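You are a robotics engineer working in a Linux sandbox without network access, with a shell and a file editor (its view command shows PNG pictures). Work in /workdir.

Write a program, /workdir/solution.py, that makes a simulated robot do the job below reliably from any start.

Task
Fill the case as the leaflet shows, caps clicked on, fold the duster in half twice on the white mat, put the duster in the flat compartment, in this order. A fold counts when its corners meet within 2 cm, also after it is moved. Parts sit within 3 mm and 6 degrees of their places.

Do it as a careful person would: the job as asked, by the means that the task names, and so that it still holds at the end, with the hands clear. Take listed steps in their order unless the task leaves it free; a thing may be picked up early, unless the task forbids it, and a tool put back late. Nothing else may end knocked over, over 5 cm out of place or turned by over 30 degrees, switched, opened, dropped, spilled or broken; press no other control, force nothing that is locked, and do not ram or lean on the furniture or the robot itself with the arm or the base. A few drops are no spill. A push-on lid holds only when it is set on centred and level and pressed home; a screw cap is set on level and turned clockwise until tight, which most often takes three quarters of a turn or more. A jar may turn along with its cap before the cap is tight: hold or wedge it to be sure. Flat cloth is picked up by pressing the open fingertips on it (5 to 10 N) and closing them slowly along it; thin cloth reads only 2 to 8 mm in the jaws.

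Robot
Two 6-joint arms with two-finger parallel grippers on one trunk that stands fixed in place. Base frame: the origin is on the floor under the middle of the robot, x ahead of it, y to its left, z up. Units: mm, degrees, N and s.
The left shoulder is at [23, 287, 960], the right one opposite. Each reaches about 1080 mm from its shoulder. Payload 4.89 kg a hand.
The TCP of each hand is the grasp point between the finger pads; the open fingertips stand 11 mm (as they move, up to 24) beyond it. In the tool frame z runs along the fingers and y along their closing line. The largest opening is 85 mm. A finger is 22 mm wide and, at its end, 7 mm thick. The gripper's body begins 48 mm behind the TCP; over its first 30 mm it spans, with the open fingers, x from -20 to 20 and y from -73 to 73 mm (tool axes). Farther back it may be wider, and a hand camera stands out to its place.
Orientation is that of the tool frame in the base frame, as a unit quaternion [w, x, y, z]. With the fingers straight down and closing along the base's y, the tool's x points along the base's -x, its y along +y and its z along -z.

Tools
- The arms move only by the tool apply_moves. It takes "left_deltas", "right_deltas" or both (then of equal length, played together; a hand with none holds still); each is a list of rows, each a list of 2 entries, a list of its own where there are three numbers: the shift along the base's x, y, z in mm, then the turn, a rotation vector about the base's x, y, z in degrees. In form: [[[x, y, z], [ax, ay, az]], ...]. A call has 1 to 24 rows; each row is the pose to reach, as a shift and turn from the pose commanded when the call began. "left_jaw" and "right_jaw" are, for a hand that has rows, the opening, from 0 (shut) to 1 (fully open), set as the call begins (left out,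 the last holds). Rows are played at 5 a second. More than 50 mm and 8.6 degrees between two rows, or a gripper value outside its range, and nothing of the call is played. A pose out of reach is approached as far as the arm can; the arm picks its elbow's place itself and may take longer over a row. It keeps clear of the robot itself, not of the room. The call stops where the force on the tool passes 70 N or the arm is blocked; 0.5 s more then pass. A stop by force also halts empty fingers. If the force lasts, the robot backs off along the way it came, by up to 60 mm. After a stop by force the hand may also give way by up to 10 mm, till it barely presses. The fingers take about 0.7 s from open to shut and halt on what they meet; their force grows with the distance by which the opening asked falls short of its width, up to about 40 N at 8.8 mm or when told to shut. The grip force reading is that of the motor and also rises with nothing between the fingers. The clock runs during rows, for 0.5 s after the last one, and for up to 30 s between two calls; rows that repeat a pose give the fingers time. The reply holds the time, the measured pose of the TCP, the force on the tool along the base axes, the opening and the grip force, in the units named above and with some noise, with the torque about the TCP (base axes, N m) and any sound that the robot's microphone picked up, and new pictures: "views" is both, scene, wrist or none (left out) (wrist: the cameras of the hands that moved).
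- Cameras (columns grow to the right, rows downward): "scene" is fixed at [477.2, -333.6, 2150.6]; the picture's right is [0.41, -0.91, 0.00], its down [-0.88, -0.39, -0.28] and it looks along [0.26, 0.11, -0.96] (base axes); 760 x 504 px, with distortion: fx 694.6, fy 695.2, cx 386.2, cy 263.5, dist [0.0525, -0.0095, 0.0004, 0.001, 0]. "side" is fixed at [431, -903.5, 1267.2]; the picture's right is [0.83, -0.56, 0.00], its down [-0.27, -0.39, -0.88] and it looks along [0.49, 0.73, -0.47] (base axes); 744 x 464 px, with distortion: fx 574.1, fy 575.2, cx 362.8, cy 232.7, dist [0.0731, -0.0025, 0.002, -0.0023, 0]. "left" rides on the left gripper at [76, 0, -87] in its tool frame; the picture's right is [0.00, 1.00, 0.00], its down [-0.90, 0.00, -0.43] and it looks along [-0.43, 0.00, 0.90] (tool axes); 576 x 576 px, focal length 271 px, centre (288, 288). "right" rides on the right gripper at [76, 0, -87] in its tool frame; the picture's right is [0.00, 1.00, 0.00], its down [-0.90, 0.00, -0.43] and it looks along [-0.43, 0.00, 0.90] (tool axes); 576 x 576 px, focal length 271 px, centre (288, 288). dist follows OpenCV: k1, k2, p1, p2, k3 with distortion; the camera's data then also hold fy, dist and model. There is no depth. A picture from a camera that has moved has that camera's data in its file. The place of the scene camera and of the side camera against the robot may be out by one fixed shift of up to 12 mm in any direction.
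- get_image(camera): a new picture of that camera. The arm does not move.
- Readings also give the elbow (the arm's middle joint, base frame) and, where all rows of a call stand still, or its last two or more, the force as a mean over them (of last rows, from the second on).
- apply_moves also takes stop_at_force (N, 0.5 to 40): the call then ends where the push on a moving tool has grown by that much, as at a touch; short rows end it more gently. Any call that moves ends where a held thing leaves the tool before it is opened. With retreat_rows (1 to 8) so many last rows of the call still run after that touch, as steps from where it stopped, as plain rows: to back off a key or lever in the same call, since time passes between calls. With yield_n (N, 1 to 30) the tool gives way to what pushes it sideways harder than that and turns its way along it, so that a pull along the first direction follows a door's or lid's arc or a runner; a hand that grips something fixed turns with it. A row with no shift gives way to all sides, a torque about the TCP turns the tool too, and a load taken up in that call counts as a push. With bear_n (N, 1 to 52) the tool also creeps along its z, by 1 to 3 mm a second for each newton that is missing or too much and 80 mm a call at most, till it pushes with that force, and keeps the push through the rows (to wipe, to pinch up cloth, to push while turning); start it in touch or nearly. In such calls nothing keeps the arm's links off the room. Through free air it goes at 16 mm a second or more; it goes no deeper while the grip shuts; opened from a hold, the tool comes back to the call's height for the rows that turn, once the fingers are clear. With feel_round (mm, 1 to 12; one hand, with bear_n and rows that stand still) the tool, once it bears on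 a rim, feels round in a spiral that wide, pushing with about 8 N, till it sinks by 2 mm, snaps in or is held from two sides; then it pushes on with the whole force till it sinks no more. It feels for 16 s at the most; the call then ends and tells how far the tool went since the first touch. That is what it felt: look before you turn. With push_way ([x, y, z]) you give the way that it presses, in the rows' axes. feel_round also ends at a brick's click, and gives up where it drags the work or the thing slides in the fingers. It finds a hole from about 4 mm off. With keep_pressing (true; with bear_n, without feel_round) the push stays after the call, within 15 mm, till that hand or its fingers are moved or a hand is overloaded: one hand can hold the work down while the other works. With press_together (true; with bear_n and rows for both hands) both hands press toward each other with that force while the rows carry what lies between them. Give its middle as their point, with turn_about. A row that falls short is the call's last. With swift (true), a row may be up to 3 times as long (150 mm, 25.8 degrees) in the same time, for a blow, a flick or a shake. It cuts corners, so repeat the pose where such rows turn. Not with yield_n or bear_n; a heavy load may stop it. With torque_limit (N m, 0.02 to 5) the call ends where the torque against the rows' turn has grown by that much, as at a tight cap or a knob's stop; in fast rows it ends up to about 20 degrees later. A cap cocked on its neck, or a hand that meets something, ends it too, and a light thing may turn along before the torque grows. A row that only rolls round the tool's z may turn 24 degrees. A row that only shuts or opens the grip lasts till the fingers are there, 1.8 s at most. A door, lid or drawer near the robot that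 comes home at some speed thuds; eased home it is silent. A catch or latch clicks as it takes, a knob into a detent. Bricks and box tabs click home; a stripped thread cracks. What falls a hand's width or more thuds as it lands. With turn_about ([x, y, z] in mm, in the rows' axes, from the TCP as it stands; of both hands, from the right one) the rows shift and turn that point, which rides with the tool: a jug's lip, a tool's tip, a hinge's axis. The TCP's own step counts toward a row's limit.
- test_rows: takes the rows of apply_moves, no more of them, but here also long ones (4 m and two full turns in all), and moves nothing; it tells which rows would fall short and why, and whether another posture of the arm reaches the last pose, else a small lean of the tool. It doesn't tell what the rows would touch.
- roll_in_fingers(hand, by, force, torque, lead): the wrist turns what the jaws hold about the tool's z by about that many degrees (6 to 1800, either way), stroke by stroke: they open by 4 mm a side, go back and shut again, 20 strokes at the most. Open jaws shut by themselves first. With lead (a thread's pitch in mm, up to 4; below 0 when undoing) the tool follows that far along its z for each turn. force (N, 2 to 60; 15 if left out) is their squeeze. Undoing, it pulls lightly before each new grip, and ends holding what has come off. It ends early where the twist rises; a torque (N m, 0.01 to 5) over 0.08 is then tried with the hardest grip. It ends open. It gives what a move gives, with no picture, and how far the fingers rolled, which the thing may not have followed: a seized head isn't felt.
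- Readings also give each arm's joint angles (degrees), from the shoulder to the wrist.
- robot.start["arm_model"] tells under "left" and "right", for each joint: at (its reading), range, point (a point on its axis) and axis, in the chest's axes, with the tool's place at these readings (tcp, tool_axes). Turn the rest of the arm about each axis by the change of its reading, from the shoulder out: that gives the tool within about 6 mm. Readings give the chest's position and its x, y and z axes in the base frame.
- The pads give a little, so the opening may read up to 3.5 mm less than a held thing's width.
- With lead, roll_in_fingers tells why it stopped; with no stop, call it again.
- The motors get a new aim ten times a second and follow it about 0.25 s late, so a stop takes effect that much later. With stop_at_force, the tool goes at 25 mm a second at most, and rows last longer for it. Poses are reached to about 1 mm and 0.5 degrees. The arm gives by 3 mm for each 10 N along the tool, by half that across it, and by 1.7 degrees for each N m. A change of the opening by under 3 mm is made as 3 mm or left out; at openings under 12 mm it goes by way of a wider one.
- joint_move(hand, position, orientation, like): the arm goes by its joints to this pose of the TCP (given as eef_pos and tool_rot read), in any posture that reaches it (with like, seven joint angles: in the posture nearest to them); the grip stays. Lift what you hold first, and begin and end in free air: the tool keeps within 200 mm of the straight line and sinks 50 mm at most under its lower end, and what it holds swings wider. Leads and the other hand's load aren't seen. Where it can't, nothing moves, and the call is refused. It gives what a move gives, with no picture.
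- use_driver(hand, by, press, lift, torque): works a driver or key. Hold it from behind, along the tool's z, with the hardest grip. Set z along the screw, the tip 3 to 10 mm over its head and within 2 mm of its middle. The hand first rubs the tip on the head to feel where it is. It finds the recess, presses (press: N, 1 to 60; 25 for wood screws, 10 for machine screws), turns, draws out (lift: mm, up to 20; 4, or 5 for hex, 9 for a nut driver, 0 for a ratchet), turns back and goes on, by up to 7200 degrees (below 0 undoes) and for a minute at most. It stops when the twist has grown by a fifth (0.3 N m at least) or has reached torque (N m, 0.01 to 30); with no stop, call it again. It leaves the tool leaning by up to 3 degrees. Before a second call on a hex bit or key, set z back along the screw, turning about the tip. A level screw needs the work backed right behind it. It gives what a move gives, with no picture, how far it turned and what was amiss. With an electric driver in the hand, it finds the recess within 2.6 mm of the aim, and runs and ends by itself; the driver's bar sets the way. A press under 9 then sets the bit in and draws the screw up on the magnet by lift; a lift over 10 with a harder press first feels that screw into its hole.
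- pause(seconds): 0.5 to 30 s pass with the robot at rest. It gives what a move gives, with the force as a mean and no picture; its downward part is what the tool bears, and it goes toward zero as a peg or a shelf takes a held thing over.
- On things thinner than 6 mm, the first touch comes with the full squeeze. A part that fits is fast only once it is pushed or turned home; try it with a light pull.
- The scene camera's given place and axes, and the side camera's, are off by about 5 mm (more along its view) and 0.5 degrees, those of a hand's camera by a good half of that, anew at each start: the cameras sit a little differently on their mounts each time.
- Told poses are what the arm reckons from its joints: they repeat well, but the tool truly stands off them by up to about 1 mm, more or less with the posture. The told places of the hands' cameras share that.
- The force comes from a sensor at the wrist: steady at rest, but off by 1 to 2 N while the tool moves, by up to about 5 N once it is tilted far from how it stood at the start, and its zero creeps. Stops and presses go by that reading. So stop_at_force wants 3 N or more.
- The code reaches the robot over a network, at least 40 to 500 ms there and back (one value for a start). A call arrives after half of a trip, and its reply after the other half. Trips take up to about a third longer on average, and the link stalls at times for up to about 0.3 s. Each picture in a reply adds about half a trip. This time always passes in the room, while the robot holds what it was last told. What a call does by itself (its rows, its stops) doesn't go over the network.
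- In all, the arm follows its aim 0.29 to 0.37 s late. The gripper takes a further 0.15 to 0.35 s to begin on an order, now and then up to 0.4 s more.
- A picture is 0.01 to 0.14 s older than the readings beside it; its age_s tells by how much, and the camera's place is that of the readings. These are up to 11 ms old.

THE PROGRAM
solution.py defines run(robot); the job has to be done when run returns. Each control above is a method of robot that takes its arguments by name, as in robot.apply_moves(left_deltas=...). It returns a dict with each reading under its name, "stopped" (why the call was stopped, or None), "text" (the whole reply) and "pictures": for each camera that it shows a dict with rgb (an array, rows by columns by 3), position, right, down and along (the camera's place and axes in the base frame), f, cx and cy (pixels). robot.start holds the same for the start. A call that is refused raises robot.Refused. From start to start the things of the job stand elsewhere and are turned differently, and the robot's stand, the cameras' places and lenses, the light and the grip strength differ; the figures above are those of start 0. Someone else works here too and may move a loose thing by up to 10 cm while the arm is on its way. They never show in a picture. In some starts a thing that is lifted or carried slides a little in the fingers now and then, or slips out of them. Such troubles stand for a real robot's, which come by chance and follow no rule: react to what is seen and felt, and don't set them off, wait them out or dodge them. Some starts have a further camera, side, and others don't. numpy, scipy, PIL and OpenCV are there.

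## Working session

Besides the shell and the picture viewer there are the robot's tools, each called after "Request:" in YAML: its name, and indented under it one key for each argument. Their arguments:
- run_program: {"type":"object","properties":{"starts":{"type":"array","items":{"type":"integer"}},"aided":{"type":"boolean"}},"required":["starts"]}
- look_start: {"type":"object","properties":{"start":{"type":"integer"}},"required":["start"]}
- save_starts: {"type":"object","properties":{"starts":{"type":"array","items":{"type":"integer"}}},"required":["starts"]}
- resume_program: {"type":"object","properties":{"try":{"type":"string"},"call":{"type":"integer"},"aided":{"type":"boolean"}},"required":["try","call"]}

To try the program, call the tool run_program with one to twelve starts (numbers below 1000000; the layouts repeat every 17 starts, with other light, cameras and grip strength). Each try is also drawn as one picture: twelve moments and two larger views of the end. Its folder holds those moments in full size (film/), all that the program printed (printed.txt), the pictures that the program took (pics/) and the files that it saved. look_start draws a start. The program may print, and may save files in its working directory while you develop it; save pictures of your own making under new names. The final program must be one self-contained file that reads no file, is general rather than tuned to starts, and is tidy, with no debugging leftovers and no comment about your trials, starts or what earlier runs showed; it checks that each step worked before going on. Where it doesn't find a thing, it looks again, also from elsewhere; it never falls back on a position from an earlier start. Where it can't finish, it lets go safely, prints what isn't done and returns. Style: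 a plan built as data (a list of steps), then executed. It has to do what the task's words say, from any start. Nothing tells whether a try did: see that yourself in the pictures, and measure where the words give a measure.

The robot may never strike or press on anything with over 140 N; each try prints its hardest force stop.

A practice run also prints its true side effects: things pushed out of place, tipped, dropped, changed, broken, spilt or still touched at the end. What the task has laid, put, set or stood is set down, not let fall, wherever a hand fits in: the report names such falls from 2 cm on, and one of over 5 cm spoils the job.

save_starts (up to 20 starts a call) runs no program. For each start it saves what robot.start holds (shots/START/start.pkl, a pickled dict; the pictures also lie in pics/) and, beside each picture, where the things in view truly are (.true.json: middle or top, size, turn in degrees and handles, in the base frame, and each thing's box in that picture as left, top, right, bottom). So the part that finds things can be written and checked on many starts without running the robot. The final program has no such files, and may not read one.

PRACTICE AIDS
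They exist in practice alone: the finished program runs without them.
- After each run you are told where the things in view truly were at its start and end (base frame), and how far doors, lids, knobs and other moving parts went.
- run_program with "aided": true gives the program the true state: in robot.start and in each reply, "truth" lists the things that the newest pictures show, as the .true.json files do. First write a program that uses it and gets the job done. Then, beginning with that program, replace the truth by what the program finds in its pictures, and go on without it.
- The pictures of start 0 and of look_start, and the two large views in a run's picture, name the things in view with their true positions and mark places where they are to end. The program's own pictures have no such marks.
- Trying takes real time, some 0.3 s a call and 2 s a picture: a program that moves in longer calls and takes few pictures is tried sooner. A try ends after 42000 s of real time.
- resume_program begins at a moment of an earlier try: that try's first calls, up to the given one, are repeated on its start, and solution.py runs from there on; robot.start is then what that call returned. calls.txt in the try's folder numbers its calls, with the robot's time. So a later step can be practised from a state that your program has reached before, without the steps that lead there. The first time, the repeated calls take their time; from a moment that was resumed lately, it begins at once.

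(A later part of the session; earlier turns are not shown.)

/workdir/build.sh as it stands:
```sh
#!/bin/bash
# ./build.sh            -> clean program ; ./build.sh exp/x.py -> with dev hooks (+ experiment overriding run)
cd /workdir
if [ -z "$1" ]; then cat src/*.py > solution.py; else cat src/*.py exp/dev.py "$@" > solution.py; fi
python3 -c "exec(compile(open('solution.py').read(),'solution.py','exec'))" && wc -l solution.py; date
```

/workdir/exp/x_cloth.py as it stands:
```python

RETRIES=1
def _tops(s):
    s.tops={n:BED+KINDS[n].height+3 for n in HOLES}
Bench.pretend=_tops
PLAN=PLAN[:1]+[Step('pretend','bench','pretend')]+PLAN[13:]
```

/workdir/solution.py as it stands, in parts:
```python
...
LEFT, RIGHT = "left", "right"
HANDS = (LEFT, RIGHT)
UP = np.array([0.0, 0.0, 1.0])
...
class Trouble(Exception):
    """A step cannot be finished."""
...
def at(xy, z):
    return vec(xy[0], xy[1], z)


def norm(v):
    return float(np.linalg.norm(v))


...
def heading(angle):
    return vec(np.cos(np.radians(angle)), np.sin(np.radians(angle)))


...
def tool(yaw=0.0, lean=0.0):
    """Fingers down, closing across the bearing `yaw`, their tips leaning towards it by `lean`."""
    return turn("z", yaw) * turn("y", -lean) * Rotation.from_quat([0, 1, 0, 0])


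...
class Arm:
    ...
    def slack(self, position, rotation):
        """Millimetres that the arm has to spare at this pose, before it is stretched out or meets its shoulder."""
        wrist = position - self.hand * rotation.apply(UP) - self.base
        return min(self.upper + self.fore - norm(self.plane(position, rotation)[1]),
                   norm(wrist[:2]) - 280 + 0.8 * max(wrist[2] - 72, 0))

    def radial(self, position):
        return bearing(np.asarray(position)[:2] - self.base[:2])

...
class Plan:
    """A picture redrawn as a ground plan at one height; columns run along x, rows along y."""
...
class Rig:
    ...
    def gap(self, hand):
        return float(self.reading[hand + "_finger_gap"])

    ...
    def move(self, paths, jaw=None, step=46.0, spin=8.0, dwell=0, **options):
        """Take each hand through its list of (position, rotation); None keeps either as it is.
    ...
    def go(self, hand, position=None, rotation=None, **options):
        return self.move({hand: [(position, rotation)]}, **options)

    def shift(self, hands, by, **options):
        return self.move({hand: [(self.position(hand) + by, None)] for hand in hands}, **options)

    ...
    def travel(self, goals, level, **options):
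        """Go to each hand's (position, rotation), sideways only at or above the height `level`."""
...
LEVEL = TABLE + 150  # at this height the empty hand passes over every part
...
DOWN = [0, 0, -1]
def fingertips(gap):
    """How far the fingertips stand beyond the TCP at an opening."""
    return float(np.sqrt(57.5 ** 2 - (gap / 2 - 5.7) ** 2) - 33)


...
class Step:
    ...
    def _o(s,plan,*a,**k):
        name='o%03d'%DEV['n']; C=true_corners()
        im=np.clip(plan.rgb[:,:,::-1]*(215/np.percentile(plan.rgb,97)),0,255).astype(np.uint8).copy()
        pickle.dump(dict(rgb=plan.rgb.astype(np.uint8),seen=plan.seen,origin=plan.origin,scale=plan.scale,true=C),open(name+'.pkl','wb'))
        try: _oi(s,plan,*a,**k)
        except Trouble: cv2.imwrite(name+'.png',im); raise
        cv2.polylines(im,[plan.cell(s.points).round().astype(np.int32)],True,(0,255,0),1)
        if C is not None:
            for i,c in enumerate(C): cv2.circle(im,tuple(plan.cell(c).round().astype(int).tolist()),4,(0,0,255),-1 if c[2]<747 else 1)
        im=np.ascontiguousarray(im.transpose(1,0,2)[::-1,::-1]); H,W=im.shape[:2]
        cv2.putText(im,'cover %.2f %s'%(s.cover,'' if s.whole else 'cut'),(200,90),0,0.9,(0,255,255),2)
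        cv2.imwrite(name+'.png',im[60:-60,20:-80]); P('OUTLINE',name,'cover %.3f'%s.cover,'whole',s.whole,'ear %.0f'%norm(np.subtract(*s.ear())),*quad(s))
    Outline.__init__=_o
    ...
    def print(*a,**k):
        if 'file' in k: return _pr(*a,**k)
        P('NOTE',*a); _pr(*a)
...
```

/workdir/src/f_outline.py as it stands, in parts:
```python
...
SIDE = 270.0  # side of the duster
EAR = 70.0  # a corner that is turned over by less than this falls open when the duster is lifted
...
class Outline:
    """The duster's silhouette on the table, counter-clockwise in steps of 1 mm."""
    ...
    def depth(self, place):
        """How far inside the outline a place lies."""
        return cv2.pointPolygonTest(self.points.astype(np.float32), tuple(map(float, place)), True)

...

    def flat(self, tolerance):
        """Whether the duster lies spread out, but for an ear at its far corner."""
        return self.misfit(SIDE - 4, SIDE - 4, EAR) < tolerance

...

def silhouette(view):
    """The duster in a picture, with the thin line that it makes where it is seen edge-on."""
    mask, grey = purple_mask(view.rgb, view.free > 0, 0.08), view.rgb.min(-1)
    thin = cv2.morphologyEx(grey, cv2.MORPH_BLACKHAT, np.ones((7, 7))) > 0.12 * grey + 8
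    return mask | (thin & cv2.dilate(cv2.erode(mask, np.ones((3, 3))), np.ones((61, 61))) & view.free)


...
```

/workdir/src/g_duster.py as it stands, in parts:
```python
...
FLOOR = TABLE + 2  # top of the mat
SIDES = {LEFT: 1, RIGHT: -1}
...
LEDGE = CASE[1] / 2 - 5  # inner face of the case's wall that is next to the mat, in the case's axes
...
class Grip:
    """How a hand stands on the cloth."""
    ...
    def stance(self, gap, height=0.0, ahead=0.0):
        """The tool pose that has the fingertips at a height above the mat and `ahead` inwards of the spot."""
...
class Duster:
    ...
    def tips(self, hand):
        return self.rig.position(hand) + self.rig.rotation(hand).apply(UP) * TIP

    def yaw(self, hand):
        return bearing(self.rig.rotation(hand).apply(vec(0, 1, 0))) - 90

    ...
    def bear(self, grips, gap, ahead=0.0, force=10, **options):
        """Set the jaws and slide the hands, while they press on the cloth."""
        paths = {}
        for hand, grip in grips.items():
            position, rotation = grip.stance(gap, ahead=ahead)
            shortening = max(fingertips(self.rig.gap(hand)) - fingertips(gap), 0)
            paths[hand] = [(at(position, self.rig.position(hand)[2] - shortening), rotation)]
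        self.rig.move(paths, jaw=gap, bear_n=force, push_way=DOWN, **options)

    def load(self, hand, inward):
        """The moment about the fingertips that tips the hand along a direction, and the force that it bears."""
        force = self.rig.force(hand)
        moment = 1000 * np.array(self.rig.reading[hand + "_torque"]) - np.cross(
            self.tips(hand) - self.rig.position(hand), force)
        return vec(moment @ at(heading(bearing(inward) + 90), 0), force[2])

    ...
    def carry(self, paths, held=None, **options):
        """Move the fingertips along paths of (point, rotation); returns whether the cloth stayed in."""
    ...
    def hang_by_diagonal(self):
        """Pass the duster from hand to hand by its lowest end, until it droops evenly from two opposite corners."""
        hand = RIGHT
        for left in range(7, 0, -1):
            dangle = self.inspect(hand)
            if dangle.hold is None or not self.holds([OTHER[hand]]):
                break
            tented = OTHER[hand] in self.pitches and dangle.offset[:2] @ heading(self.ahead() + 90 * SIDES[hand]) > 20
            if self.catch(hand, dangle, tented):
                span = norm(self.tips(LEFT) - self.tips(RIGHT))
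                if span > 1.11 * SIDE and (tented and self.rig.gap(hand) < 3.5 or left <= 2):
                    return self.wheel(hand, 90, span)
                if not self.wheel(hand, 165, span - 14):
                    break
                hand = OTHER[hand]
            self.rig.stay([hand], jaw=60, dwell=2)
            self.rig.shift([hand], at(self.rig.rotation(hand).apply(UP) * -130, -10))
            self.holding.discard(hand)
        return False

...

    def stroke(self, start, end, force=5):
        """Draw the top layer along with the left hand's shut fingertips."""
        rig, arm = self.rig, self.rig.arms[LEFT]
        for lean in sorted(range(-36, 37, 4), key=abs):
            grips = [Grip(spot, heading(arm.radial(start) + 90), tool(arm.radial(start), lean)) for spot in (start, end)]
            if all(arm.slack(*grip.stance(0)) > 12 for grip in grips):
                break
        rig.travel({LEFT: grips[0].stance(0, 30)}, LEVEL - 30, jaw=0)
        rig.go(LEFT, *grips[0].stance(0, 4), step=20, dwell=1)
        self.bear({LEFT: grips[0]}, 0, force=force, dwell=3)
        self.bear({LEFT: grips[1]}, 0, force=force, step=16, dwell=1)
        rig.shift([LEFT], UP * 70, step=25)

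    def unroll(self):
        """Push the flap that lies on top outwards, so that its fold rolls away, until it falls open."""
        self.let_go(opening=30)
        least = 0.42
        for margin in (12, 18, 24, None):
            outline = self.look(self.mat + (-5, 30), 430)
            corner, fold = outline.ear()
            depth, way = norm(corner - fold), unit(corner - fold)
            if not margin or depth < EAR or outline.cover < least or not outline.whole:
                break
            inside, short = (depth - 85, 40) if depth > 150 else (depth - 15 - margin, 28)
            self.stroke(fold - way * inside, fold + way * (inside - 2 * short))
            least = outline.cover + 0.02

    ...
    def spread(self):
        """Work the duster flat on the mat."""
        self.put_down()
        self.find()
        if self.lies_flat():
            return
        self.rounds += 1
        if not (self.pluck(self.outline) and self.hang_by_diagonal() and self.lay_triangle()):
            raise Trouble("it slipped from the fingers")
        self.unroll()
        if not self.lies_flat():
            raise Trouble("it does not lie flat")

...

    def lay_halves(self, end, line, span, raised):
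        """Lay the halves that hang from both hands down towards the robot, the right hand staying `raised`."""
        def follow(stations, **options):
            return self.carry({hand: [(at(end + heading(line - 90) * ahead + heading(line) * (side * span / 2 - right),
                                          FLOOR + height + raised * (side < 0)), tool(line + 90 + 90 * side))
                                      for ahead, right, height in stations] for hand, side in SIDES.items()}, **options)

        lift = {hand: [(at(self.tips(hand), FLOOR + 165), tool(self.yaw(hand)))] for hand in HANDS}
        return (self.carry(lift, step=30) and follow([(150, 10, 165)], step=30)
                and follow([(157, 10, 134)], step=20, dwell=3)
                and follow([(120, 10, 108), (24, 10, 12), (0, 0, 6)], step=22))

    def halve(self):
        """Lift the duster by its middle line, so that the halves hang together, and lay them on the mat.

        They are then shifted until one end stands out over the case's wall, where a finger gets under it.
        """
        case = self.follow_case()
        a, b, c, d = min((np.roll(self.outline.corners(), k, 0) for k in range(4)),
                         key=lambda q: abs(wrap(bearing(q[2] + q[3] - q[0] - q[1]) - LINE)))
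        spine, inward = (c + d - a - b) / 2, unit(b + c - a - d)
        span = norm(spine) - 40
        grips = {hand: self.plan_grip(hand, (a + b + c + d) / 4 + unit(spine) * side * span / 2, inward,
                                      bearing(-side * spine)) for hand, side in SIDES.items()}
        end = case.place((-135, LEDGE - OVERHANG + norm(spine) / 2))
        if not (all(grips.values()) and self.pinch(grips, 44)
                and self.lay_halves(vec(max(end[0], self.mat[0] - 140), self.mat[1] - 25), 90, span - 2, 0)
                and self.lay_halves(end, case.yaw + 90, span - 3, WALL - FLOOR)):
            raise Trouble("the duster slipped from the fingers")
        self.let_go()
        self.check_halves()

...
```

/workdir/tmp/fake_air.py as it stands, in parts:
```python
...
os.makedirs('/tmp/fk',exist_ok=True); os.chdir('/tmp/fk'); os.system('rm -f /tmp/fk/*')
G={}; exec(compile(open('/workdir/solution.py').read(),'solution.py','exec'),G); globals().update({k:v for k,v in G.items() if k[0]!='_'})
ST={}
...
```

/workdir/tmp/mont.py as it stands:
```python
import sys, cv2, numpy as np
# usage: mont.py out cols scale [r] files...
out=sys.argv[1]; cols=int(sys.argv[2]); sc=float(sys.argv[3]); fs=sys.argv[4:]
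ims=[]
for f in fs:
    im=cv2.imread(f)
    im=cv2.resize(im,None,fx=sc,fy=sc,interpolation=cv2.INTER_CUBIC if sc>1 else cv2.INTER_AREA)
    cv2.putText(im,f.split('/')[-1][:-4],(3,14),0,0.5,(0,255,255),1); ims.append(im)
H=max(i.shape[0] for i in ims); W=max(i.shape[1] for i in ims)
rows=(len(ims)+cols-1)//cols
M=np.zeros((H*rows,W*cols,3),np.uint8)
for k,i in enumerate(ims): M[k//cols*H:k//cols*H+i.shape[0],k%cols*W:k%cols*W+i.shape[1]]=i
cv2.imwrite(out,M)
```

```bash
cd /workdir && cp src/g_duster.py exp/old6_g_duster.py && python3 - <<'E'
import re
p='src/g_duster.py'; s=open(p).read()
def rep(a,b):
    global s
    assert s.count(a)==1,(s.count(a),a)
    s=s.replace(a,b)
rep('''        """Set the jaws and slide the hands, while they press on the cloth."""''','''        """Set the jaws and slide the hands, while they press on the cloth; returns why they stopped early."""''')
rep('''        self.rig.move(paths, jaw=gap, bear_n=force, push_way=DOWN, **options)''','''        return self.rig.move(paths, jaw=gap, bear_n=force, push_way=DOWN, **options)''')
rep('''        for left in range(7, 0, -1):''','''        for _ in range(9):''')
rep('''                if span > 1.11 * SIDE and (tented and self.rig.gap(hand) < 3.5 or left <= 2):''','''                if tented and span > 1.11 * SIDE and self.rig.gap(hand) < 3.5:''')
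a=s.index('    def stroke('); b=s.index('    def unroll(')
s=s[:a]+'''    def stroke(self, start, end, gap=20):
        """Draw the top layer along with the left hand's fingertips."""
        rig, arm = self.rig, self.rig.arms[LEFT]
        for lean in sorted(range(-36, 37, 4), key=abs):
            first, last = (Grip(spot, heading(arm.radial(start) + 90), tool(arm.radial(start), lean))
                           for spot in (start, end))
            if min(arm.slack(*first.stance(gap)), arm.slack(*last.stance(gap))) > 12:
                break
        rig.travel({LEFT: first.stance(gap, 30)}, LEVEL - 30, jaw=gap)
        rig.go(LEFT, *first.stance(gap, 4), step=20, dwell=1)
        self.bear({LEFT: first}, gap, force=4, dwell=3)
        for _ in range(3):
            if not self.bear({LEFT: last}, gap, force=4, step=12, dwell=1):
                break
        rig.shift([LEFT], UP * 70, step=25)

'''+s[b:]
rep('''        for margin in (12, 18, 24, None):''','''        for margin in (32, 35, 40, None):''')
rep('''(depth - 15 - margin, 28)''','''(depth - margin, 28)''')
rep('''            raise Trouble("it slipped from the fingers")
        self.unroll()''','''            raise Trouble("it could not be hung up by two corners")
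        self.unroll()''')
a=s.index('    def lay_halves('); b=s.index('    def halve(')
s=s[:a]+'''    def lay_halves(self, end, line, span, raised):
        """Lay the halves that hang from both hands down towards the robot, the right hand staying `raised`."""
        def follow(stations, **options):
            return self.carry({hand: [(at(end + heading(line - 90) * ahead + heading(line) * (side * span / 2 + left),
                                          FLOOR + height + raised * (side < 0)), tool(line + 90 + 90 * side))
                                      for ahead, left, height in stations] for hand, side in SIDES.items()}, **options)

        lift = {hand: [(at(self.tips(hand), FLOOR + 165), tool(self.yaw(hand)))] for hand in HANDS}
        slew = 0.27 * raised  # the halves hang square to the line between the hands
        return (self.carry(lift, step=30) and follow([(143, slew, 165)], step=30)
                and follow([(150, slew, 134)], step=20, dwell=3)
                and follow([(116, slew, 108), (24, 0, 12), (0, 0, 6)], step=22))

'''+s[b:]
rep('''(np.roll(self.outline.corners(), k, 0) for k in range(4))''','''(np.roll(self.outline.square(), k, 0) for k in range(4))''')
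rep('''case.place((-135, LEDGE''','''case.place((-143, LEDGE''')
open(p,'w').write(s)

p='src/f_outline.py'; s=open(p).read()
a=s.index('    def flat('); b=s.index('def silhouette(')
s=s[:a]+'''    def square(self):
        """The corners, with the far one, which may be turned up, where the other three put it."""
        corners = self.corners()
        far = corners[:, 0].argmax()
        corners[far] = corners[far - 1] + corners[far - 3] - corners[far - 2]
        return corners

    def flat(self, tolerance):
        """Whether the duster lies spread out, but for an ear at its far corner."""
        return self.misfit(SIDE - 4, SIDE - 4, EAR) < tolerance

    def misfit(self, length, width, ear=0.0):
        """By how many millimetres the outline misses an oblong of this size, at its worst."""
        corners = self.square() if ear else self.corners()
        sides = np.linalg.norm(corners - np.roll(corners, 1, 0), axis=1)
        sizes = min(np.abs(sides - np.roll([length, width] * 2, k)).max() for k in (0, 1))
        gaps = [abs(self.depth(corner)) for corner in sorted(corners, key=lambda corner: -corner[0])]
        ear = min(ear, gaps[0])
        gaps[0] -= ear
        lacking = (length * width - ear ** 2 - self.cover * SIDE ** 2) / (length + width)
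        return max(sizes, *gaps, lacking, 99 * (not self.whole))


'''+s[b:]
open(p,'w').write(s)
E
./build.sh && cat > tmp/flatchk.py <<'E'
import sys,glob,pickle,numpy as np
exec(open('/workdir/solution.py').read())
class Pl:
    def __init__(s,d): s.rgb=d['rgb'].astype(np.float32); s.seen=d['seen']; s.origin=d['origin']; s.scale=d['scale']
    place=Plan.place; cell=Plan.cell
for f in sorted(glob.glob('/workdir/runs/05[0-9]*/o*.pkl')):
    d=pickle.load(open(f,'rb'))
    try: o=Outline(Pl(d))
    except Trouble: continue
    if o.cover<0.75: continue
    q=o.square(); C=d['true']
    print(f[14:],'%.2f'%o.cover,'mis %.1f'%o.misfit(SIDE-4,SIDE-4,EAR),'ear %.0f'%norm(np.subtract(*o.ear())),[round(norm(q[i]-q[i-1])) for i in range(4)],round(norm(q[0]-q[2])),round(norm(q[1]-q[3])),[round(o.depth(c)) for c in q])
E
python3 tmp/flatchk.py
```

```text
1650 solution.py
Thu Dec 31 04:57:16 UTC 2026
050_start1/o174.pkl 0.78 mis 52.1 ear 97 [278, 289, 278, 289] 395 407 [-10, -122, -21, -7]
050_start1/o181.pkl 0.77 mis 44.4 ear 93 [278, 279, 278, 279] 402 386 [-9, -6, -114, -18]
050_start14/o068.pkl 0.78 mis 32.6 ear 55 [267, 233, 267, 233] 357 353 [-2, -3, -58, -4]
050_start14/o075.pkl 0.79 mis 35.9 ear 47 [268, 230, 268, 230] 355 350 [-2, 0, -47, -4]
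050_start3/o070.pkl 0.82 mis 39.5 ear 103 [272, 272, 272, 272] 389 380 [-3, -7, -110, -7]
050_start3/o077.pkl 0.90 mis 6.6 ear 64 [268, 270, 268, 270] 376 384 [-6, -66, -7, -3]
050_start3/o084.pkl 0.92 mis 6.5 ear 55 [267, 270, 267, 270] 375 384 [-5, -56, -6, -3]
050_start3/o208.pkl 0.84 mis 28.6 ear 97 [268, 272, 268, 272] 379 384 [-5, -99, -6, -3]
050_start3/o215.pkl 0.95 mis 4.8 ear 17 [262, 264, 262, 264] 370 374 [-4, -6, -5, -3]
053_start0/o070.pkl 0.79 mis 58.9 ear 124 [275, 272, 275, 272] 382 391 [-5, -129, -9, -3]
053_start0/o077.pkl 0.93 mis 7.4 ear 59 [270, 268, 270, 268] 376 385 [-4, -58, -7, -3]
053_start1/o088.pkl 0.75 mis 50.7 ear 63 [267, 215, 267, 215] 347 339 [-7, 0, -56, 2]
053_start14/o075.pkl 0.94 mis 6.9 ear 55 [271, 269, 271, 269] 372 391 [-6, -58, -7, -5]
056_start10/o242.pkl 0.79 mis 57.6 ear 121 [273, 274, 273, 274] 391 383 [-4, -6, -128, -11]
056_start10/o249.pkl 0.89 mis 9.2 ear 59 [270, 271, 270, 271] 387 379 [-3, -5, -60, -9]
056_start10/o251.pkl 0.89 mis 9.5 ear 59 [270, 271, 270, 271] 386 379 [-4, -5, -58, -10]
056_start8/o299.pkl 0.79 mis 58.7 ear 121 [274, 274, 274, 274] 380 394 [-6, -129, -8, -4]
056_start8/o306.pkl 0.91 mis 6.5 ear 62 [272, 270, 272, 270] 377 390 [-6, -65, -6, -4]
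```

```bash
cd /workdir && ./build.sh exp/x_cloth.py && timeout 500 python3 tmp/fake_air.py 0 3 6 2>&1 | tail -20
```

```text
1792 solution.py
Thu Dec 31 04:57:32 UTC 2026
start 0 [840. 150.] [ 743.  125. 1533.] time 178 let_go.r[49,73,0,10,1017,5,119] stroke.l[6,12,3,1,1005,99,128] lay_halves.r[34,72,9,3,1014,5,120] take_end.l[12,22,1,50,938,-3,110] quarter.l[38,20,5,44,941,10,124]
start 3 [440.  50.] [ 640.  130. 1562.] time 177 catch.r[40,58,13,49,971,99,272] let_go.r[82,70,0,9,1016,5,153] lay_halves.r[82,70,10,0,1014,5,155] take_end.l[59,67,4,22,953,-4,108]
start 6 [540. 150.] [ 640.  150. 1562.] time 176 let_go.r[248,64,0,9,1014,5,143] lay_halves.r[220,66,9,0,1014,5,143] take_end.l[94,57,5,29,953,-4,110]
```

Request:
run_program:
  starts: [17,20,23,28,21,26]
  aided: true

```text
start 17: the program ran to its end; ended at 323 s after 136 calls; force stops 0; side effects: none; picture: runs/057_start17/film.png
truly, at the start (base frame, mm): eyepiece case middle [882.0, -169.0, 752.0], turned -96.0 degrees; red eyepiece middle [910.0, -326.0, 771.0], turned -176.0 degrees; yellow eyepiece middle [762.0, -402.0, 771.0], turned -169.0 degrees; blue eyepiece middle [667.0, -198.0, 771.0], turned -129.0 degrees; brass extender tube middle [1026.0, -401.0, 779.0], turned 170.0 degrees; lens fluid bottle middle [706.0, -368.0, 780.0], turned 64.0 degrees; orange dust blower middle [855.0, -508.0, 791.0], turned 147.0 degrees; white eye cap middle [765.0, -501.0, 747.0], turned -102.0 degrees; white eye cap middle [832.0, -350.0, 747.0], turned -149.0 degrees; white eye cap middle [924.0, -410.0, 747.0], turned 7.0 degrees; green tube cap middle [992.0, -506.0, 747.0], turned 25.0 degrees; teal bottle cap middle [984.0, -344.0, 747.0], turned -167.0 degrees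; duster middle [827.0, 130.0, 757.0], its own corners [[807.0, 209.0, 743.0], [818.0, 131.0, 743.0], [890.0, 9.0, 743.0], [773.0, 90.0, 743.0]], 23% lying open; white mat top [840.0, 150.0, 742.0], turned -90.0 degrees; flat compartment top [816.0, -162.0, 745.0], turned -96.0 degrees
truly, at the end (base frame, mm): eyepiece case middle [882.0, -169.0, 752.0], turned -96.0 degrees; red eyepiece middle [910.0, -326.0, 771.0], turned -176.0 degrees; yellow eyepiece middle [762.0, -402.0, 771.0], turned -169.0 degrees; blue eyepiece middle [667.0, -198.0, 771.0], turned -129.0 degrees; brass extender tube middle [1026.0, -401.0, 779.0], turned 170.0 degrees; lens fluid bottle middle [706.0, -368.0, 780.0], turned 64.0 degrees; orange dust blower middle [855.0, -508.0, 791.0], turned 147.0 degrees; white eye cap middle [765.0, -501.0, 747.0], turned -102.0 degrees; white eye cap middle [832.0, -350.0, 747.0], turned -149.0 degrees; white eye cap middle [924.0, -410.0, 747.0], turned 7.0 degrees; green tube cap middle [992.0, -506.0, 747.0], turned 25.0 degrees; teal bottle cap middle [984.0, -344.0, 747.0], turned -167.0 degrees; duster middle [820.0, -162.0, 749.0], its own corners [[897.0, -105.0, 747.0], [897.0, -129.0, 747.0], [898.0, -125.0, 748.0], [894.0, -105.0, 746.0]], 26% lying open; white mat top [840.0, 150.0, 742.0], turned -90.0 degrees; flat compartment top [816.0, -162.0, 745.0], turned -96.0 degrees
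Done.

start 20: the program ran to its end; ended at 322 s after 148 calls; force stops 0; side effects: none; picture: runs/057_start20/film.png
truly, at the start (base frame, mm): eyepiece case middle [439.0, -255.0, 752.0], turned -91.0 degrees; red eyepiece middle [278.0, -502.0, 771.0], turned 65.0 degrees; yellow eyepiece middle [303.0, -421.0, 771.0], turned 76.0 degrees; blue eyepiece middle [548.0, -505.0, 771.0], turned -3.0 degrees; brass extender tube middle [525.0, -675.0, 779.0], turned 109.0 degrees; lens fluid bottle middle [374.0, -527.0, 780.0], turned -168.0 degrees; orange dust blower middle [556.0, -400.0, 791.0], turned 8.0 degrees; white eye cap middle [278.0, -614.0, 747.0], turned 65.0 degrees; white eye cap middle [421.0, -416.0, 747.0], turned -45.0 degrees; white eye cap middle [537.0, -598.0, 747.0], turned 60.0 degrees; green tube cap middle [354.0, -639.0, 747.0], turned -96.0 degrees; teal bottle cap middle [486.0, -424.0, 747.0], turned -134.0 degrees; duster middle [394.0, 60.0, 760.0], its own corners [[372.0, 137.0, 743.0], [425.0, 61.0, 743.0], [471.0, -49.0, 747.0], [354.0, 43.0, 743.0]], 25% lying open; white mat top [440.0, 50.0, 742.0], turned -90.0 degrees; flat compartment top [374.0, -253.0, 745.0], turned -91.0 degrees; finned lamp block middle [410.0, -1010.0, 762.0], turned -90.0 degrees
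truly, at the end (base frame, mm): eyepiece case middle [439.0, -255.0, 752.0], turned -91.0 degrees; red eyepiece middle [278.0, -502.0, 771.0], turned 65.0 degrees; yellow eyepiece middle [303.0, -421.0, 771.0], turned 76.0 degrees; blue eyepiece middle [548.0, -505.0, 771.0], turned -3.0 degrees; brass extender tube middle [525.0, -675.0, 779.0], turned 109.0 degrees; lens fluid bottle middle [374.0, -527.0, 780.0], turned -168.0 degrees; orange dust blower middle [556.0, -400.0, 791.0], turned 8.0 degrees; white eye cap middle [278.0, -614.0, 747.0], turned 65.0 degrees; white eye cap middle [421.0, -416.0, 747.0], turned -45.0 degrees; white eye cap middle [537.0, -598.0, 747.0], turned 60.0 degrees; green tube cap middle [354.0, -639.0, 747.0], turned -96.0 degrees; teal bottle cap middle [486.0, -424.0, 747.0], turned -134.0 degrees; duster middle [365.0, -249.0, 748.0], its own corners [[433.0, -196.0, 748.0], [433.0, -197.0, 747.0], [432.0, -177.0, 747.0], [431.0, -177.0, 746.0]], 27% lying open; white mat top [440.0, 50.0, 742.0], turned -90.0 degrees; flat compartment top [374.0, -253.0, 745.0], turned -91.0 degrees
Done.

start 23: the program ran to its end; ended at 281 s after 120 calls; force stops 1, the hardest at 92 N; side effects: none; picture: runs/057_start23/film.png
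truly, at the start (base frame, mm): eyepiece case middle [574.0, -151.0, 752.0], turned -90.0 degrees; red eyepiece middle [504.0, -313.0, 771.0], turned -22.0 degrees; yellow eyepiece middle [401.0, -461.0, 771.0], turned -116.0 degrees; blue eyepiece middle [426.0, -298.0, 771.0], turned 149.0 degrees; brass extender tube middle [780.0, -420.0, 779.0], turned -46.0 degrees; lens fluid bottle middle [565.0, -315.0, 780.0], turned 86.0 degrees; orange dust blower middle [715.0, -312.0, 791.0], turned -82.0 degrees; white eye cap middle [491.0, -483.0, 747.0], turned -62.0 degrees; white eye cap middle [577.0, -500.0, 747.0], turned 133.0 degrees; white eye cap middle [632.0, -376.0, 747.0], turned 68.0 degrees; green tube cap middle [663.0, -553.0, 747.0], turned 24.0 degrees; teal bottle cap middle [424.0, -393.0, 747.0], turned 1.0 degrees; duster middle [476.0, 154.0, 761.0], its own corners [[424.0, 231.0, 743.0], [489.0, 175.0, 742.0], [564.0, 69.0, 743.0], [473.0, 114.0, 764.0]], 20% lying open; white mat top [540.0, 150.0, 742.0], turned -90.0 degrees; flat compartment top [508.0, -151.0, 745.0], turned -90.0 degrees; eyepiece leaflet middle [869.0, -112.0, 873.0], turned -86.0 degrees
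truly, at the end (base frame, mm): eyepiece case middle [574.0, -151.0, 752.0], turned -90.0 degrees; red eyepiece middle [504.0, -313.0, 771.0], turned -22.0 degrees; yellow eyepiece middle [401.0, -461.0, 771.0], turned -116.0 degrees; blue eyepiece middle [426.0, -298.0, 771.0], turned 149.0 degrees; brass extender tube middle [780.0, -420.0, 779.0], turned -46.0 degrees; lens fluid bottle middle [565.0, -315.0, 780.0], turned 86.0 degrees; orange dust blower middle [715.0, -312.0, 791.0], turned -82.0 degrees; white eye cap middle [491.0, -483.0, 747.0], turned -62.0 degrees; white eye cap middle [577.0, -500.0, 747.0], turned 133.0 degrees; white eye cap middle [632.0, -376.0, 747.0], turned 68.0 degrees; green tube cap middle [663.0, -553.0, 747.0], turned 24.0 degrees; teal bottle cap middle [424.0, -393.0, 747.0], turned 1.0 degrees; duster middle [527.0, 173.0, 761.0], its own corners [[544.0, 194.0, 743.0], [530.0, 114.0, 748.0], [448.0, 136.0, 751.0], [473.0, 163.0, 742.0]], 22% lying open; white mat top [540.0, 150.0, 742.0], turned -90.0 degrees; flat compartment top [508.0, -151.0, 745.0], turned -90.0 degrees
Could not spread the duster: it does not lie flat.
Could not spread the duster: it could not be hung up by two corners.
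Not done: spread the duster; fold the duster in half; fold it in half again; put it in the compartment

start 28: the program ran to its end; ended at 324 s after 150 calls; force stops 0; side effects: none; picture: runs/057_start28/film.png
truly, at the start (base frame, mm): eyepiece case middle [770.0, 9.0, 752.0], turned -89.0 degrees; red eyepiece middle [849.0, -280.0, 771.0], turned 157.0 degrees; yellow eyepiece middle [827.0, -176.0, 771.0], turned -127.0 degrees; blue eyepiece middle [717.0, -277.0, 771.0], turned -16.0 degrees; brass extender tube middle [884.0, -412.0, 779.0], turned 15.0 degrees; lens fluid bottle middle [653.0, -278.0, 780.0], turned -25.0 degrees; orange dust blower middle [690.0, -205.0, 791.0], turned -51.0 degrees; white eye cap middle [619.0, -221.0, 747.0], turned -13.0 degrees; white eye cap middle [673.0, -416.0, 747.0], turned 161.0 degrees; white eye cap middle [759.0, -378.0, 747.0], turned -67.0 degrees; green tube cap middle [936.0, -280.0, 747.0], turned -129.0 degrees; teal bottle cap middle [617.0, -153.0, 747.0], turned -75.0 degrees; duster middle [761.0, 274.0, 761.0], its own corners [[726.0, 353.0, 743.0], [768.0, 281.0, 742.0], [838.0, 182.0, 743.0], [731.0, 239.0, 759.0]], 19% lying open; white mat top [790.0, 300.0, 742.0], turned -90.0 degrees; flat compartment top [704.0, 8.0, 745.0], turned -89.0 degrees
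truly, at the end (base frame, mm): eyepiece case middle [770.0, 9.0, 752.0], turned -89.0 degrees; red eyepiece middle [849.0, -280.0, 771.0], turned 157.0 degrees; yellow eyepiece middle [827.0, -176.0, 771.0], turned -127.0 degrees; blue eyepiece middle [717.0, -277.0, 771.0], turned -16.0 degrees; brass extender tube middle [884.0, -412.0, 779.0], turned 15.0 degrees; lens fluid bottle middle [653.0, -278.0, 780.0], turned -25.0 degrees; orange dust blower middle [690.0, -205.0, 791.0], turned -51.0 degrees; white eye cap middle [619.0, -221.0, 747.0], turned -13.0 degrees; white eye cap middle [673.0, -416.0, 747.0], turned 161.0 degrees; white eye cap middle [759.0, -378.0, 747.0], turned -67.0 degrees; green tube cap middle [936.0, -280.0, 747.0], turned -129.0 degrees; teal bottle cap middle [617.0, -153.0, 747.0], turned -75.0 degrees; duster middle [695.0, 17.0, 748.0], its own corners [[753.0, 97.0, 747.0], [759.0, 72.0, 747.0], [759.0, 72.0, 748.0], [754.0, 97.0, 746.0]], 27% lying open; white mat top [790.0, 300.0, 742.0], turned -90.0 degrees; flat compartment top [704.0, 8.0, 745.0], turned -89.0 degrees
Done.

start 21: the program ran to its end; ended at 464 s after 227 calls; force stops 0; side effects: none; picture: runs/057_start21/film.png
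truly, at the start (base frame, mm): eyepiece case middle [683.0, 6.0, 752.0], turned -91.0 degrees; red eyepiece middle [608.0, -429.0, 771.0], turned 73.0 degrees; yellow eyepiece middle [544.0, -337.0, 771.0], turned 20.0 degrees; blue eyepiece middle [618.0, -162.0, 771.0], turned -23.0 degrees; brass extender tube middle [890.0, -304.0, 779.0], turned 130.0 degrees; lens fluid bottle middle [679.0, -214.0, 780.0], turned 76.0 degrees; orange dust blower middle [770.0, -325.0, 791.0], turned 72.0 degrees; white eye cap middle [552.0, -190.0, 747.0], turned 102.0 degrees; white eye cap middle [813.0, -161.0, 747.0], turned -95.0 degrees; white eye cap middle [884.0, -148.0, 747.0], turned -156.0 degrees; green tube cap middle [685.0, -361.0, 747.0], turned -29.0 degrees; teal bottle cap middle [779.0, -265.0, 747.0], turned -32.0 degrees; duster middle [671.0, 314.0, 757.0], its own corners [[641.0, 393.0, 743.0], [691.0, 347.0, 749.0], [740.0, 206.0, 743.0], [632.0, 275.0, 742.0]], 21% lying open; white mat top [690.0, 300.0, 742.0], turned -90.0 degrees; flat compartment top [617.0, 6.0, 745.0], turned -91.0 degrees
truly, at the end (base frame, mm): eyepiece case middle [683.0, 6.0, 752.0], turned -91.0 degrees; red eyepiece middle [608.0, -429.0, 771.0], turned 73.0 degrees; yellow eyepiece middle [544.0, -337.0, 771.0], turned 20.0 degrees; blue eyepiece middle [618.0, -162.0, 771.0], turned -23.0 degrees; brass extender tube middle [890.0, -304.0, 779.0], turned 130.0 degrees; lens fluid bottle middle [679.0, -214.0, 780.0], turned 76.0 degrees; orange dust blower middle [770.0, -325.0, 791.0], turned 72.0 degrees; white eye cap middle [552.0, -190.0, 747.0], turned 102.0 degrees; white eye cap middle [813.0, -161.0, 747.0], turned -95.0 degrees; white eye cap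 middle [884.0, -148.0, 747.0], turned -156.0 degrees; green tube cap middle [685.0, -361.0, 747.0], turned -29.0 degrees; teal bottle cap middle [779.0, -265.0, 747.0], turned -32.0 degrees; duster middle [709.0, 335.0, 744.0], its own corners [[688.0, 498.0, 747.0], [779.0, 328.0, 743.0], [709.0, 143.0, 743.0], [527.0, 349.0, 743.0]], 84% lying open; white mat top [690.0, 300.0, 742.0], turned -90.0 degrees; flat compartment top [617.0, 6.0, 745.0], turned -91.0 degrees
Could not fold it in half again: the quarters do not lie on each other.
Could not spread the duster: it does not lie flat.
Not done: spread the duster; fold the duster in half; fold it in half again; put it in the compartment

start 26: the program ran to its end; ended at 452 s after 221 calls; force stops 0; side effects: none; picture: runs/057_start26/film.png
truly, at the start (base frame, mm): eyepiece case middle [778.0, -107.0, 752.0], turned -90.0 degrees; red eyepiece middle [643.0, -353.0, 771.0], turned -162.0 degrees; yellow eyepiece middle [746.0, -294.0, 771.0], turned 19.0 degrees; blue eyepiece middle [684.0, -515.0, 771.0], turned -82.0 degrees; brass extender tube middle [712.0, -406.0, 779.0], turned 133.0 degrees; lens fluid bottle middle [645.0, -262.0, 780.0], turned 43.0 degrees; orange dust blower middle [842.0, -304.0, 791.0], turned 114.0 degrees; white eye cap middle [853.0, -410.0, 747.0], turned -128.0 degrees; white eye cap middle [747.0, -527.0, 747.0], turned -79.0 degrees; white eye cap middle [827.0, -480.0, 747.0], turned 3.0 degrees; green tube cap middle [572.0, -299.0, 747.0], turned -48.0 degrees; teal bottle cap middle [585.0, -396.0, 747.0], turned -65.0 degrees; duster middle [761.0, 246.0, 763.0], its own corners [[758.0, 330.0, 743.0], [792.0, 251.0, 743.0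], [798.0, 130.0, 743.0], [719.0, 229.0, 742.0]], 19% lying open; white mat top [740.0, 200.0, 742.0], turned -90.0 degrees; flat compartment top [712.0, -107.0, 745.0], turned -90.0 degrees
truly, at the end (base frame, mm): eyepiece case middle [778.0, -107.0, 752.0], turned -90.0 degrees; red eyepiece middle [643.0, -353.0, 771.0], turned -162.0 degrees; yellow eyepiece middle [746.0, -294.0, 771.0], turned 19.0 degrees; blue eyepiece middle [684.0, -515.0, 771.0], turned -82.0 degrees; brass extender tube middle [712.0, -406.0, 779.0], turned 133.0 degrees; lens fluid bottle middle [645.0, -262.0, 780.0], turned 43.0 degrees; orange dust blower middle [842.0, -304.0, 791.0], turned 114.0 degrees; white eye cap middle [853.0, -410.0, 747.0], turned -128.0 degrees; white eye cap middle [747.0, -527.0, 747.0], turned -79.0 degrees; white eye cap middle [827.0, -480.0, 747.0], turned 3.0 degrees; green tube cap middle [572.0, -299.0, 747.0], turned -48.0 degrees; teal bottle cap middle [585.0, -396.0, 747.0], turned -65.0 degrees; duster middle [689.0, 105.0, 749.0], its own corners [[731.0, -17.0, 777.0], [758.0, 236.0, 743.0], [759.0, 235.0, 743.0], [744.0, -11.0, 777.0]], 46% lying open; white mat top [740.0, 200.0, 742.0], turned -90.0 degrees; flat compartment top [712.0, -107.0, 745.0], turned -90.0 degrees
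Could not fold it in half again: the halves do not lie on each other.
Could not fold the duster in half: the halves do not lie on each other.
Not done: fold the duster in half; fold it in half again; put it in the compartment
```

```bash
cd /workdir && N=0 python3 tmp/sum.py 057 | cut -c1-420
```

```text
== 057_start17
 locate_mat
spread [o022 0.22]
 pluck (True, 'L2/34')
   o037 len 293 end [ 61 -18 -286] bearing 85 true 1 [ 1 -0 -2]  catch (True, '', 'R1.6/34', [17, 0, -3])
   o051 len 351 end [ -11 40 -348] bearing 75 true 3 [-2 3 -2]  catch (True, 'tent', 'L1.6/8', [16, 0, -5])
NOTE level span 326 [[-43, -7, -176], [12, -192, 0], [4, 3, -170], [-45, 186, 0]]
lay_triangle unroll [o063 0.51] stroke [o070 0.79] stroke [o077 0.92] [259,257,271,271] gaps [6,48,6,4]  [[-103,3,1],[9,0,1],[1,1,0],[9,1,1]] mis6.3
halve L2.0/34(-0.1 0) R4.0/5(-0.1 0) lay_halves lay_halves [o100 0.50] [136,271,131,270] gaps [1,1,1,0] [5,10,265,269,271,275] [[2,7,3],[2,11,26],[-6,6,29],[1,3,1]] mis4.2
quarter take_end lean 22 L2.0/34 [o116 0.25] [136,132,131,138] gaps [2,2,1,7] [4,6,8,8,12,15] [[4,5,3],[-2,-9,4],[1,-2,5],[3,2,1]] mis7.0
stow take_fold True D23 L2.3/34 [o133 0.25] [134,140,138,134] gaps [1,1,3,4] [3,4,20,20,24,24] [[2,3,5],[2,-21,5],[3,-17,6],[-1,3,4]] mis5.4 put_back
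NOTE Done.
== 057_start20
 locate_mat
spread [o026 0.24]
 pluck (True, 'L1.8/31')
   o041 len 292 end [ 26 -12 -291] bearing 80 true 1 [-0 1 -1]  catch (True, '', 'R1.8/31', [17, 1, -0])
   o055 len 349 end [ -11 47 -346] bearing -85 true 3 [-5 3 -2]  catch (True, 'tent', 'L1.8/31', [10, 0, -8])
NOTE level span 327 [[-12, 0, -175], [12, -188, 0], [-81, -11, -181], [-53, 181, 0]]
lay_triangle unroll [o067 0.47] stroke [o074 0.71] stroke [o081 0.88] [258,253,268,272] gaps [6,65,6,3]  [[-2,-2,1],[7,-1,1],[-137,11,1],[8,0,-1]] stroke [o088 0.91] [259,256,268,271] gaps [6,54,6,3]  [[-2,-1,1],[8,-1,1],[-116,6,1],[8,1,-1]] mis6.3
halve L2.1/30(0.1 0) R2.1/31(0.1 0) lay_halves lay_halves [o111 0.50] [139,270,128,269] gaps [0,0,2,1] [5,11,261,266,270,275] [[-4,2,24],[0,11,28],[3,6,2],[1,1,1]] mis7.1
quarter take_end lean 0 L2.4/31 [o127 0.25] [134,132,137,135] gaps [1,0,4,4] [5,5,6,8,11,14] [[1,-1,3],[4,-8,3],[-3,4,2],[-4,-1,1]] mis4.3
stow take_fold True D23 L3.8/10 [o145 0.26] [135,141,133,141] gaps [0,2,3,1] [1,1,19,19,20,20] [[2,-18,6],[2,-19,5],[1,1,5],[0,1,4]] mis6.3 put_back
NOTE Done.
== 057_start21
 locate_mat
spread [o022 0.20]
 pluck (True, 'L1.9/36')
   o037 len 264 end [ 62 -22 -256] bearing -20 true 1 [ 1 -0 -1]  catch (True, '', 'R1.7/37', [18, -0, 4])
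   o051 len 338 end [ -31 14 -336] bearing -85 true 3 [-11 4 -1]  catch (True, '', 'L1.7/37', [22, -7, 1])
   o065 len 348 end [ 2 -3 -348] bearing -45 true 1 [-2 -1 0]  catch (True, '', 'R1.7/36', [12, 0, -3])
   o079 len 354 end [ -6 64 -349] bearing 55 true 3 [-4 -3 -1]  catch (True, 'tent', 'L1.7/37', [20, 0, 3])
NOTE level span 332 [[-5, 4, -169], [21, -190, 1], [-36, 1, -173], [-50, 188, 0]]
lay_triangle unroll [o091 0.55] stroke [o098 0.79] stroke [o105 0.92] [259,256,269,272] gaps [8,43,5,2]  [[1,1,1],[10,3,1],[-93,15,5],[8,2,3]] mis8.3
halve L1.9/37(-0.2 0) R1.9/37(0.2 0) lay_halves lay_halves [o128 0.50] [139,266,133,275] gaps [5,12,3,2] [20,61,235,254,268,287] [[-44,-9,12],[6,20,31],[2,6,2],[-3,-13,1]] mis11.7
quarter take_end lean 0 L1.7/37 [o144 0.30] [147,188,137,134] gaps [2,15,5,1] [9,18,19,125,137,142] [[22,49,1],[4,-2,2],[-3,3,2],[-8,-15,0]] mis53.5
NOTE Could not fold it in half again: the quarters do not lie on each other.
spread [o146 0.31] L1.9/37(-0.3 0)
 pluck (True, 'L1.9/37')
   o172 len 248 end [ 28 24 -246] bearing -15 true 2 [-2 -1 -1]  catch (True, '', 'R1.7/36', [14, 1, -0])
   o186 len 340 end [ 4 -36 -338] bearing 60 true 0 [-6 -7 1]  catch (True, '', 'L7.2/31', [3, -1, -19])
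   o200 len 351 end [ 14 -59 -346] bearing -45 true 2 [-0 -2 -1]  catch (True, 'tent', 'R1.7/36', [15, -0, -0])
NOTE level span 328 [[-75, 179, 0], [-12, -1, -180], [25, -188, 0], [1, 19, -165]]
lay_triangle unroll [o212 0.43] stroke [o219 0.58] stroke [o226 0.84]
NOTE Could not spread the duster: it does not lie flat. put_back
NOTE Not done: spread the duster; fold the duster in half; fold it in half again; put it in the compartment
== 057_start23
 locate_mat
spread [o022 0.19]
 pluck (True, 'L3.5/10')
   o040 len 197 end [ -23 -28 -194] bearing -10 true 0 [-38 14 27]  catch (True, '', 'R1/40', [-47, -9, -23])
   o054 len 351 end [ 62 -1 -346] bearing -90 true 2 [-6 -0 -1]  catch (True, '', 'L1.8/40', [17, -0, 7])
   o069 len 348 end [ -14 -72 -341] bearing 65 true 0 [-0 -2 -4]  catch (True, 'tent', 'R1.8/40', [16, -0, -4])
NOTE level span 323 [[14, -188, -1], [19, -14, -163], [-40, 179, 1], [-19, -3, -174]]
lay_triangle unroll [o081 0.45] stroke <<#85 stops so far: 1, the hardest at 92 N | STOP 2 (left hand): the force o>> [o089 0.51] stroke [o096 0.65]
NOTE Could not spread the duster: it does not lie flat.
spread [o098 0.65] L1.8/39(-0.3 0)
 pluck (True, 'L1.8/40')
   none
NOTE Could not spread the duster: it could not be hung up by two corners. put_back <<#116 right hand out of reach, approached as far as the arm can: row 13 (row>> <<#120 right hand out of reach, approached as far as the arm can: row 4 (row >>
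NOTE Not done: spread the duster; fold the duster in half; fold it in half again; put it in the compartment
== 057_start26
 locate_mat
spread [o022 0.19]
 pluck (True, 'L1.5/28')
   o034 len 266 end [ 53 9 -260] bearing -40 true 1 [ 6 -1 1]  catch (True, '', 'R1.5/29', [22, 1, 20])
   o048 len 272 end [ -66 15 -263] bearing 75 true 3 [ 37 41 -86]  catch (True, 'tent', 'L2/6', [106, 16, -10])
   o062 len 270 end [ -20 -54 -263] bearing 35 true 1 [-5 -2 -3]  catch (True, 'tent', 'R1.5/29', [9, -0, -10])
   o076 len 348 end [ 29 45 -343] bearing -25 true 3 [-5 1 -1]  catch (True, 'tent', 'L1.5/28', [17, 1, -1])
NOTE level span 325 [[-16, 2, -174], [14, -192, 0], [31, 1, -163], [-51, 181, 1]]
lay_triangle unroll [o088 0.50] stroke [o095 0.76] stroke [o102 0.90] [263,257,256,268] gaps [3,6,47,6]  [[-96,9,1],[9,-2,1],[-1,0,1],[7,-1,-1]] mis6.4
halve L2.0/29(-0.3 0) R4.3/7(-0.1 0) lay_halves lay_halves [o125 0.49] [137,263,130,268] gaps [2,2,4,1] [2,5,258,259,259,259] [[-2,5,2],[2,12,38],[-3,11,37],[-4,4,1]] mis4.9
quarter take_end lean 0 L0.0/24 [o138 0.45] [133,247,131,245] gaps [3,2,6,0] [2,5,243,243,244,245] [[-2,5,2],[1,10,28],[-4,8,27],[-4,4,1]] mis23.3
NOTE Could not fold it in half again: the halves do not lie on each other.
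spread [o140 0.47] L2.0/29(-0.2 0)
 pluck (True, 'L2/29')
   o157 len 230 end [ 50 19 -223] bearing -50 true 3 [6 3 1]  catch (True, '', 'R1.5/29', [26, 1, 22])
   o171 len 357 end [ -18 24 -356] bearing -90 true 1 [-7 1 -2]  catch (True, 'tent', 'L1.5/28', [11, -0, -14])
NOTE level span 335 [[6, 20, -181], [-65, 183, 0], [-47, -18, -171], [47, -183, -5]]
lay_triangle unroll [o183 0.51] stroke [o190 0.78] stroke [o197 0.92] [260,255,268,272] gaps [5,44,8,4]  [[0,-2,1],[10,-1,-1],[-87,6,5],[7,-1,1]] mis8.0
halve L2.0/30(0.2 0) R2.8/4(-0.3 0) lay_halves lay_halves [o220 0.46] [122,253,135,267] gaps [1,2,9,0] [1,14,249,250,256,257] [[-11,3,35],[-7,3,1],[-6,2,1],[2,9,35]] mis14.5
NOTE Could not fold the duster in half: the halves do not lie on each other. put_back
NOTE Not done: fold the duster in half; fold it in half again; put it in the compartment
== 057_start28
 locate_mat
spread [o022 0.18]
 pluck (True, 'L1.6/32')
   o034 len 312 end [ 32 -37 -308] bearing 85 true 1 [-1 -3 -1]  catch (True, '', 'R1.6/33', [11, -0, -7])
   o048 len 354 end [ 3 -27 -353] bearing -85 true 3 [-3 -1 0]  catch (True, '', 'L1.6/33', [16, -1, 1])
   o063 len 364 end [ -11 -59 -359] bearing 5 true 1 [-1 -1 -1]  catch (True, 'tent', 'R1.6/33', [18, -0, 1])
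NOTE level span 337 [[-34, -4, -172], [25, -195, 0], [14, 3, -174], [-50, 185, 2]]
lay_triangle unroll [o076 0.50] stroke [o083 0.76] stroke [o090 0.93] [261,261,271,273] gaps [4,52,5,4]  [[-104,14,1],[6,-3,1],[1,-1,0],[8,1,-1]] mis7.4
halve L1.9/32(-0.1 0) R1.6/33(0.3 12) lay_halves lay_halves [o113 0.50] [140,260,129,277] gaps [1,0,1,1] [1,1,267,267,267,267] [[2,5,2],[-3,-2,18],[-3,-2,17],[2,5,1]] mis9.4
quarter take_end lean 0 L1.9/33 [o129 0.25] [137,134,131,135] gaps [2,2,2,1] [1,2,7,8,8,9] [[3,2,2],[2,-6,2],[2,-5,3],[2,3,1]] mis3.9
stow take_fold True D23 L4.3/8 [o147 0.27] [136,146,135,143] gaps [1,3,4,2] [1,1,26,26,26,26] [[-2,1,5],[4,-24,5],[4,-24,6],[-1,1,4]] mis11.2 put_back
NOTE Done.
```

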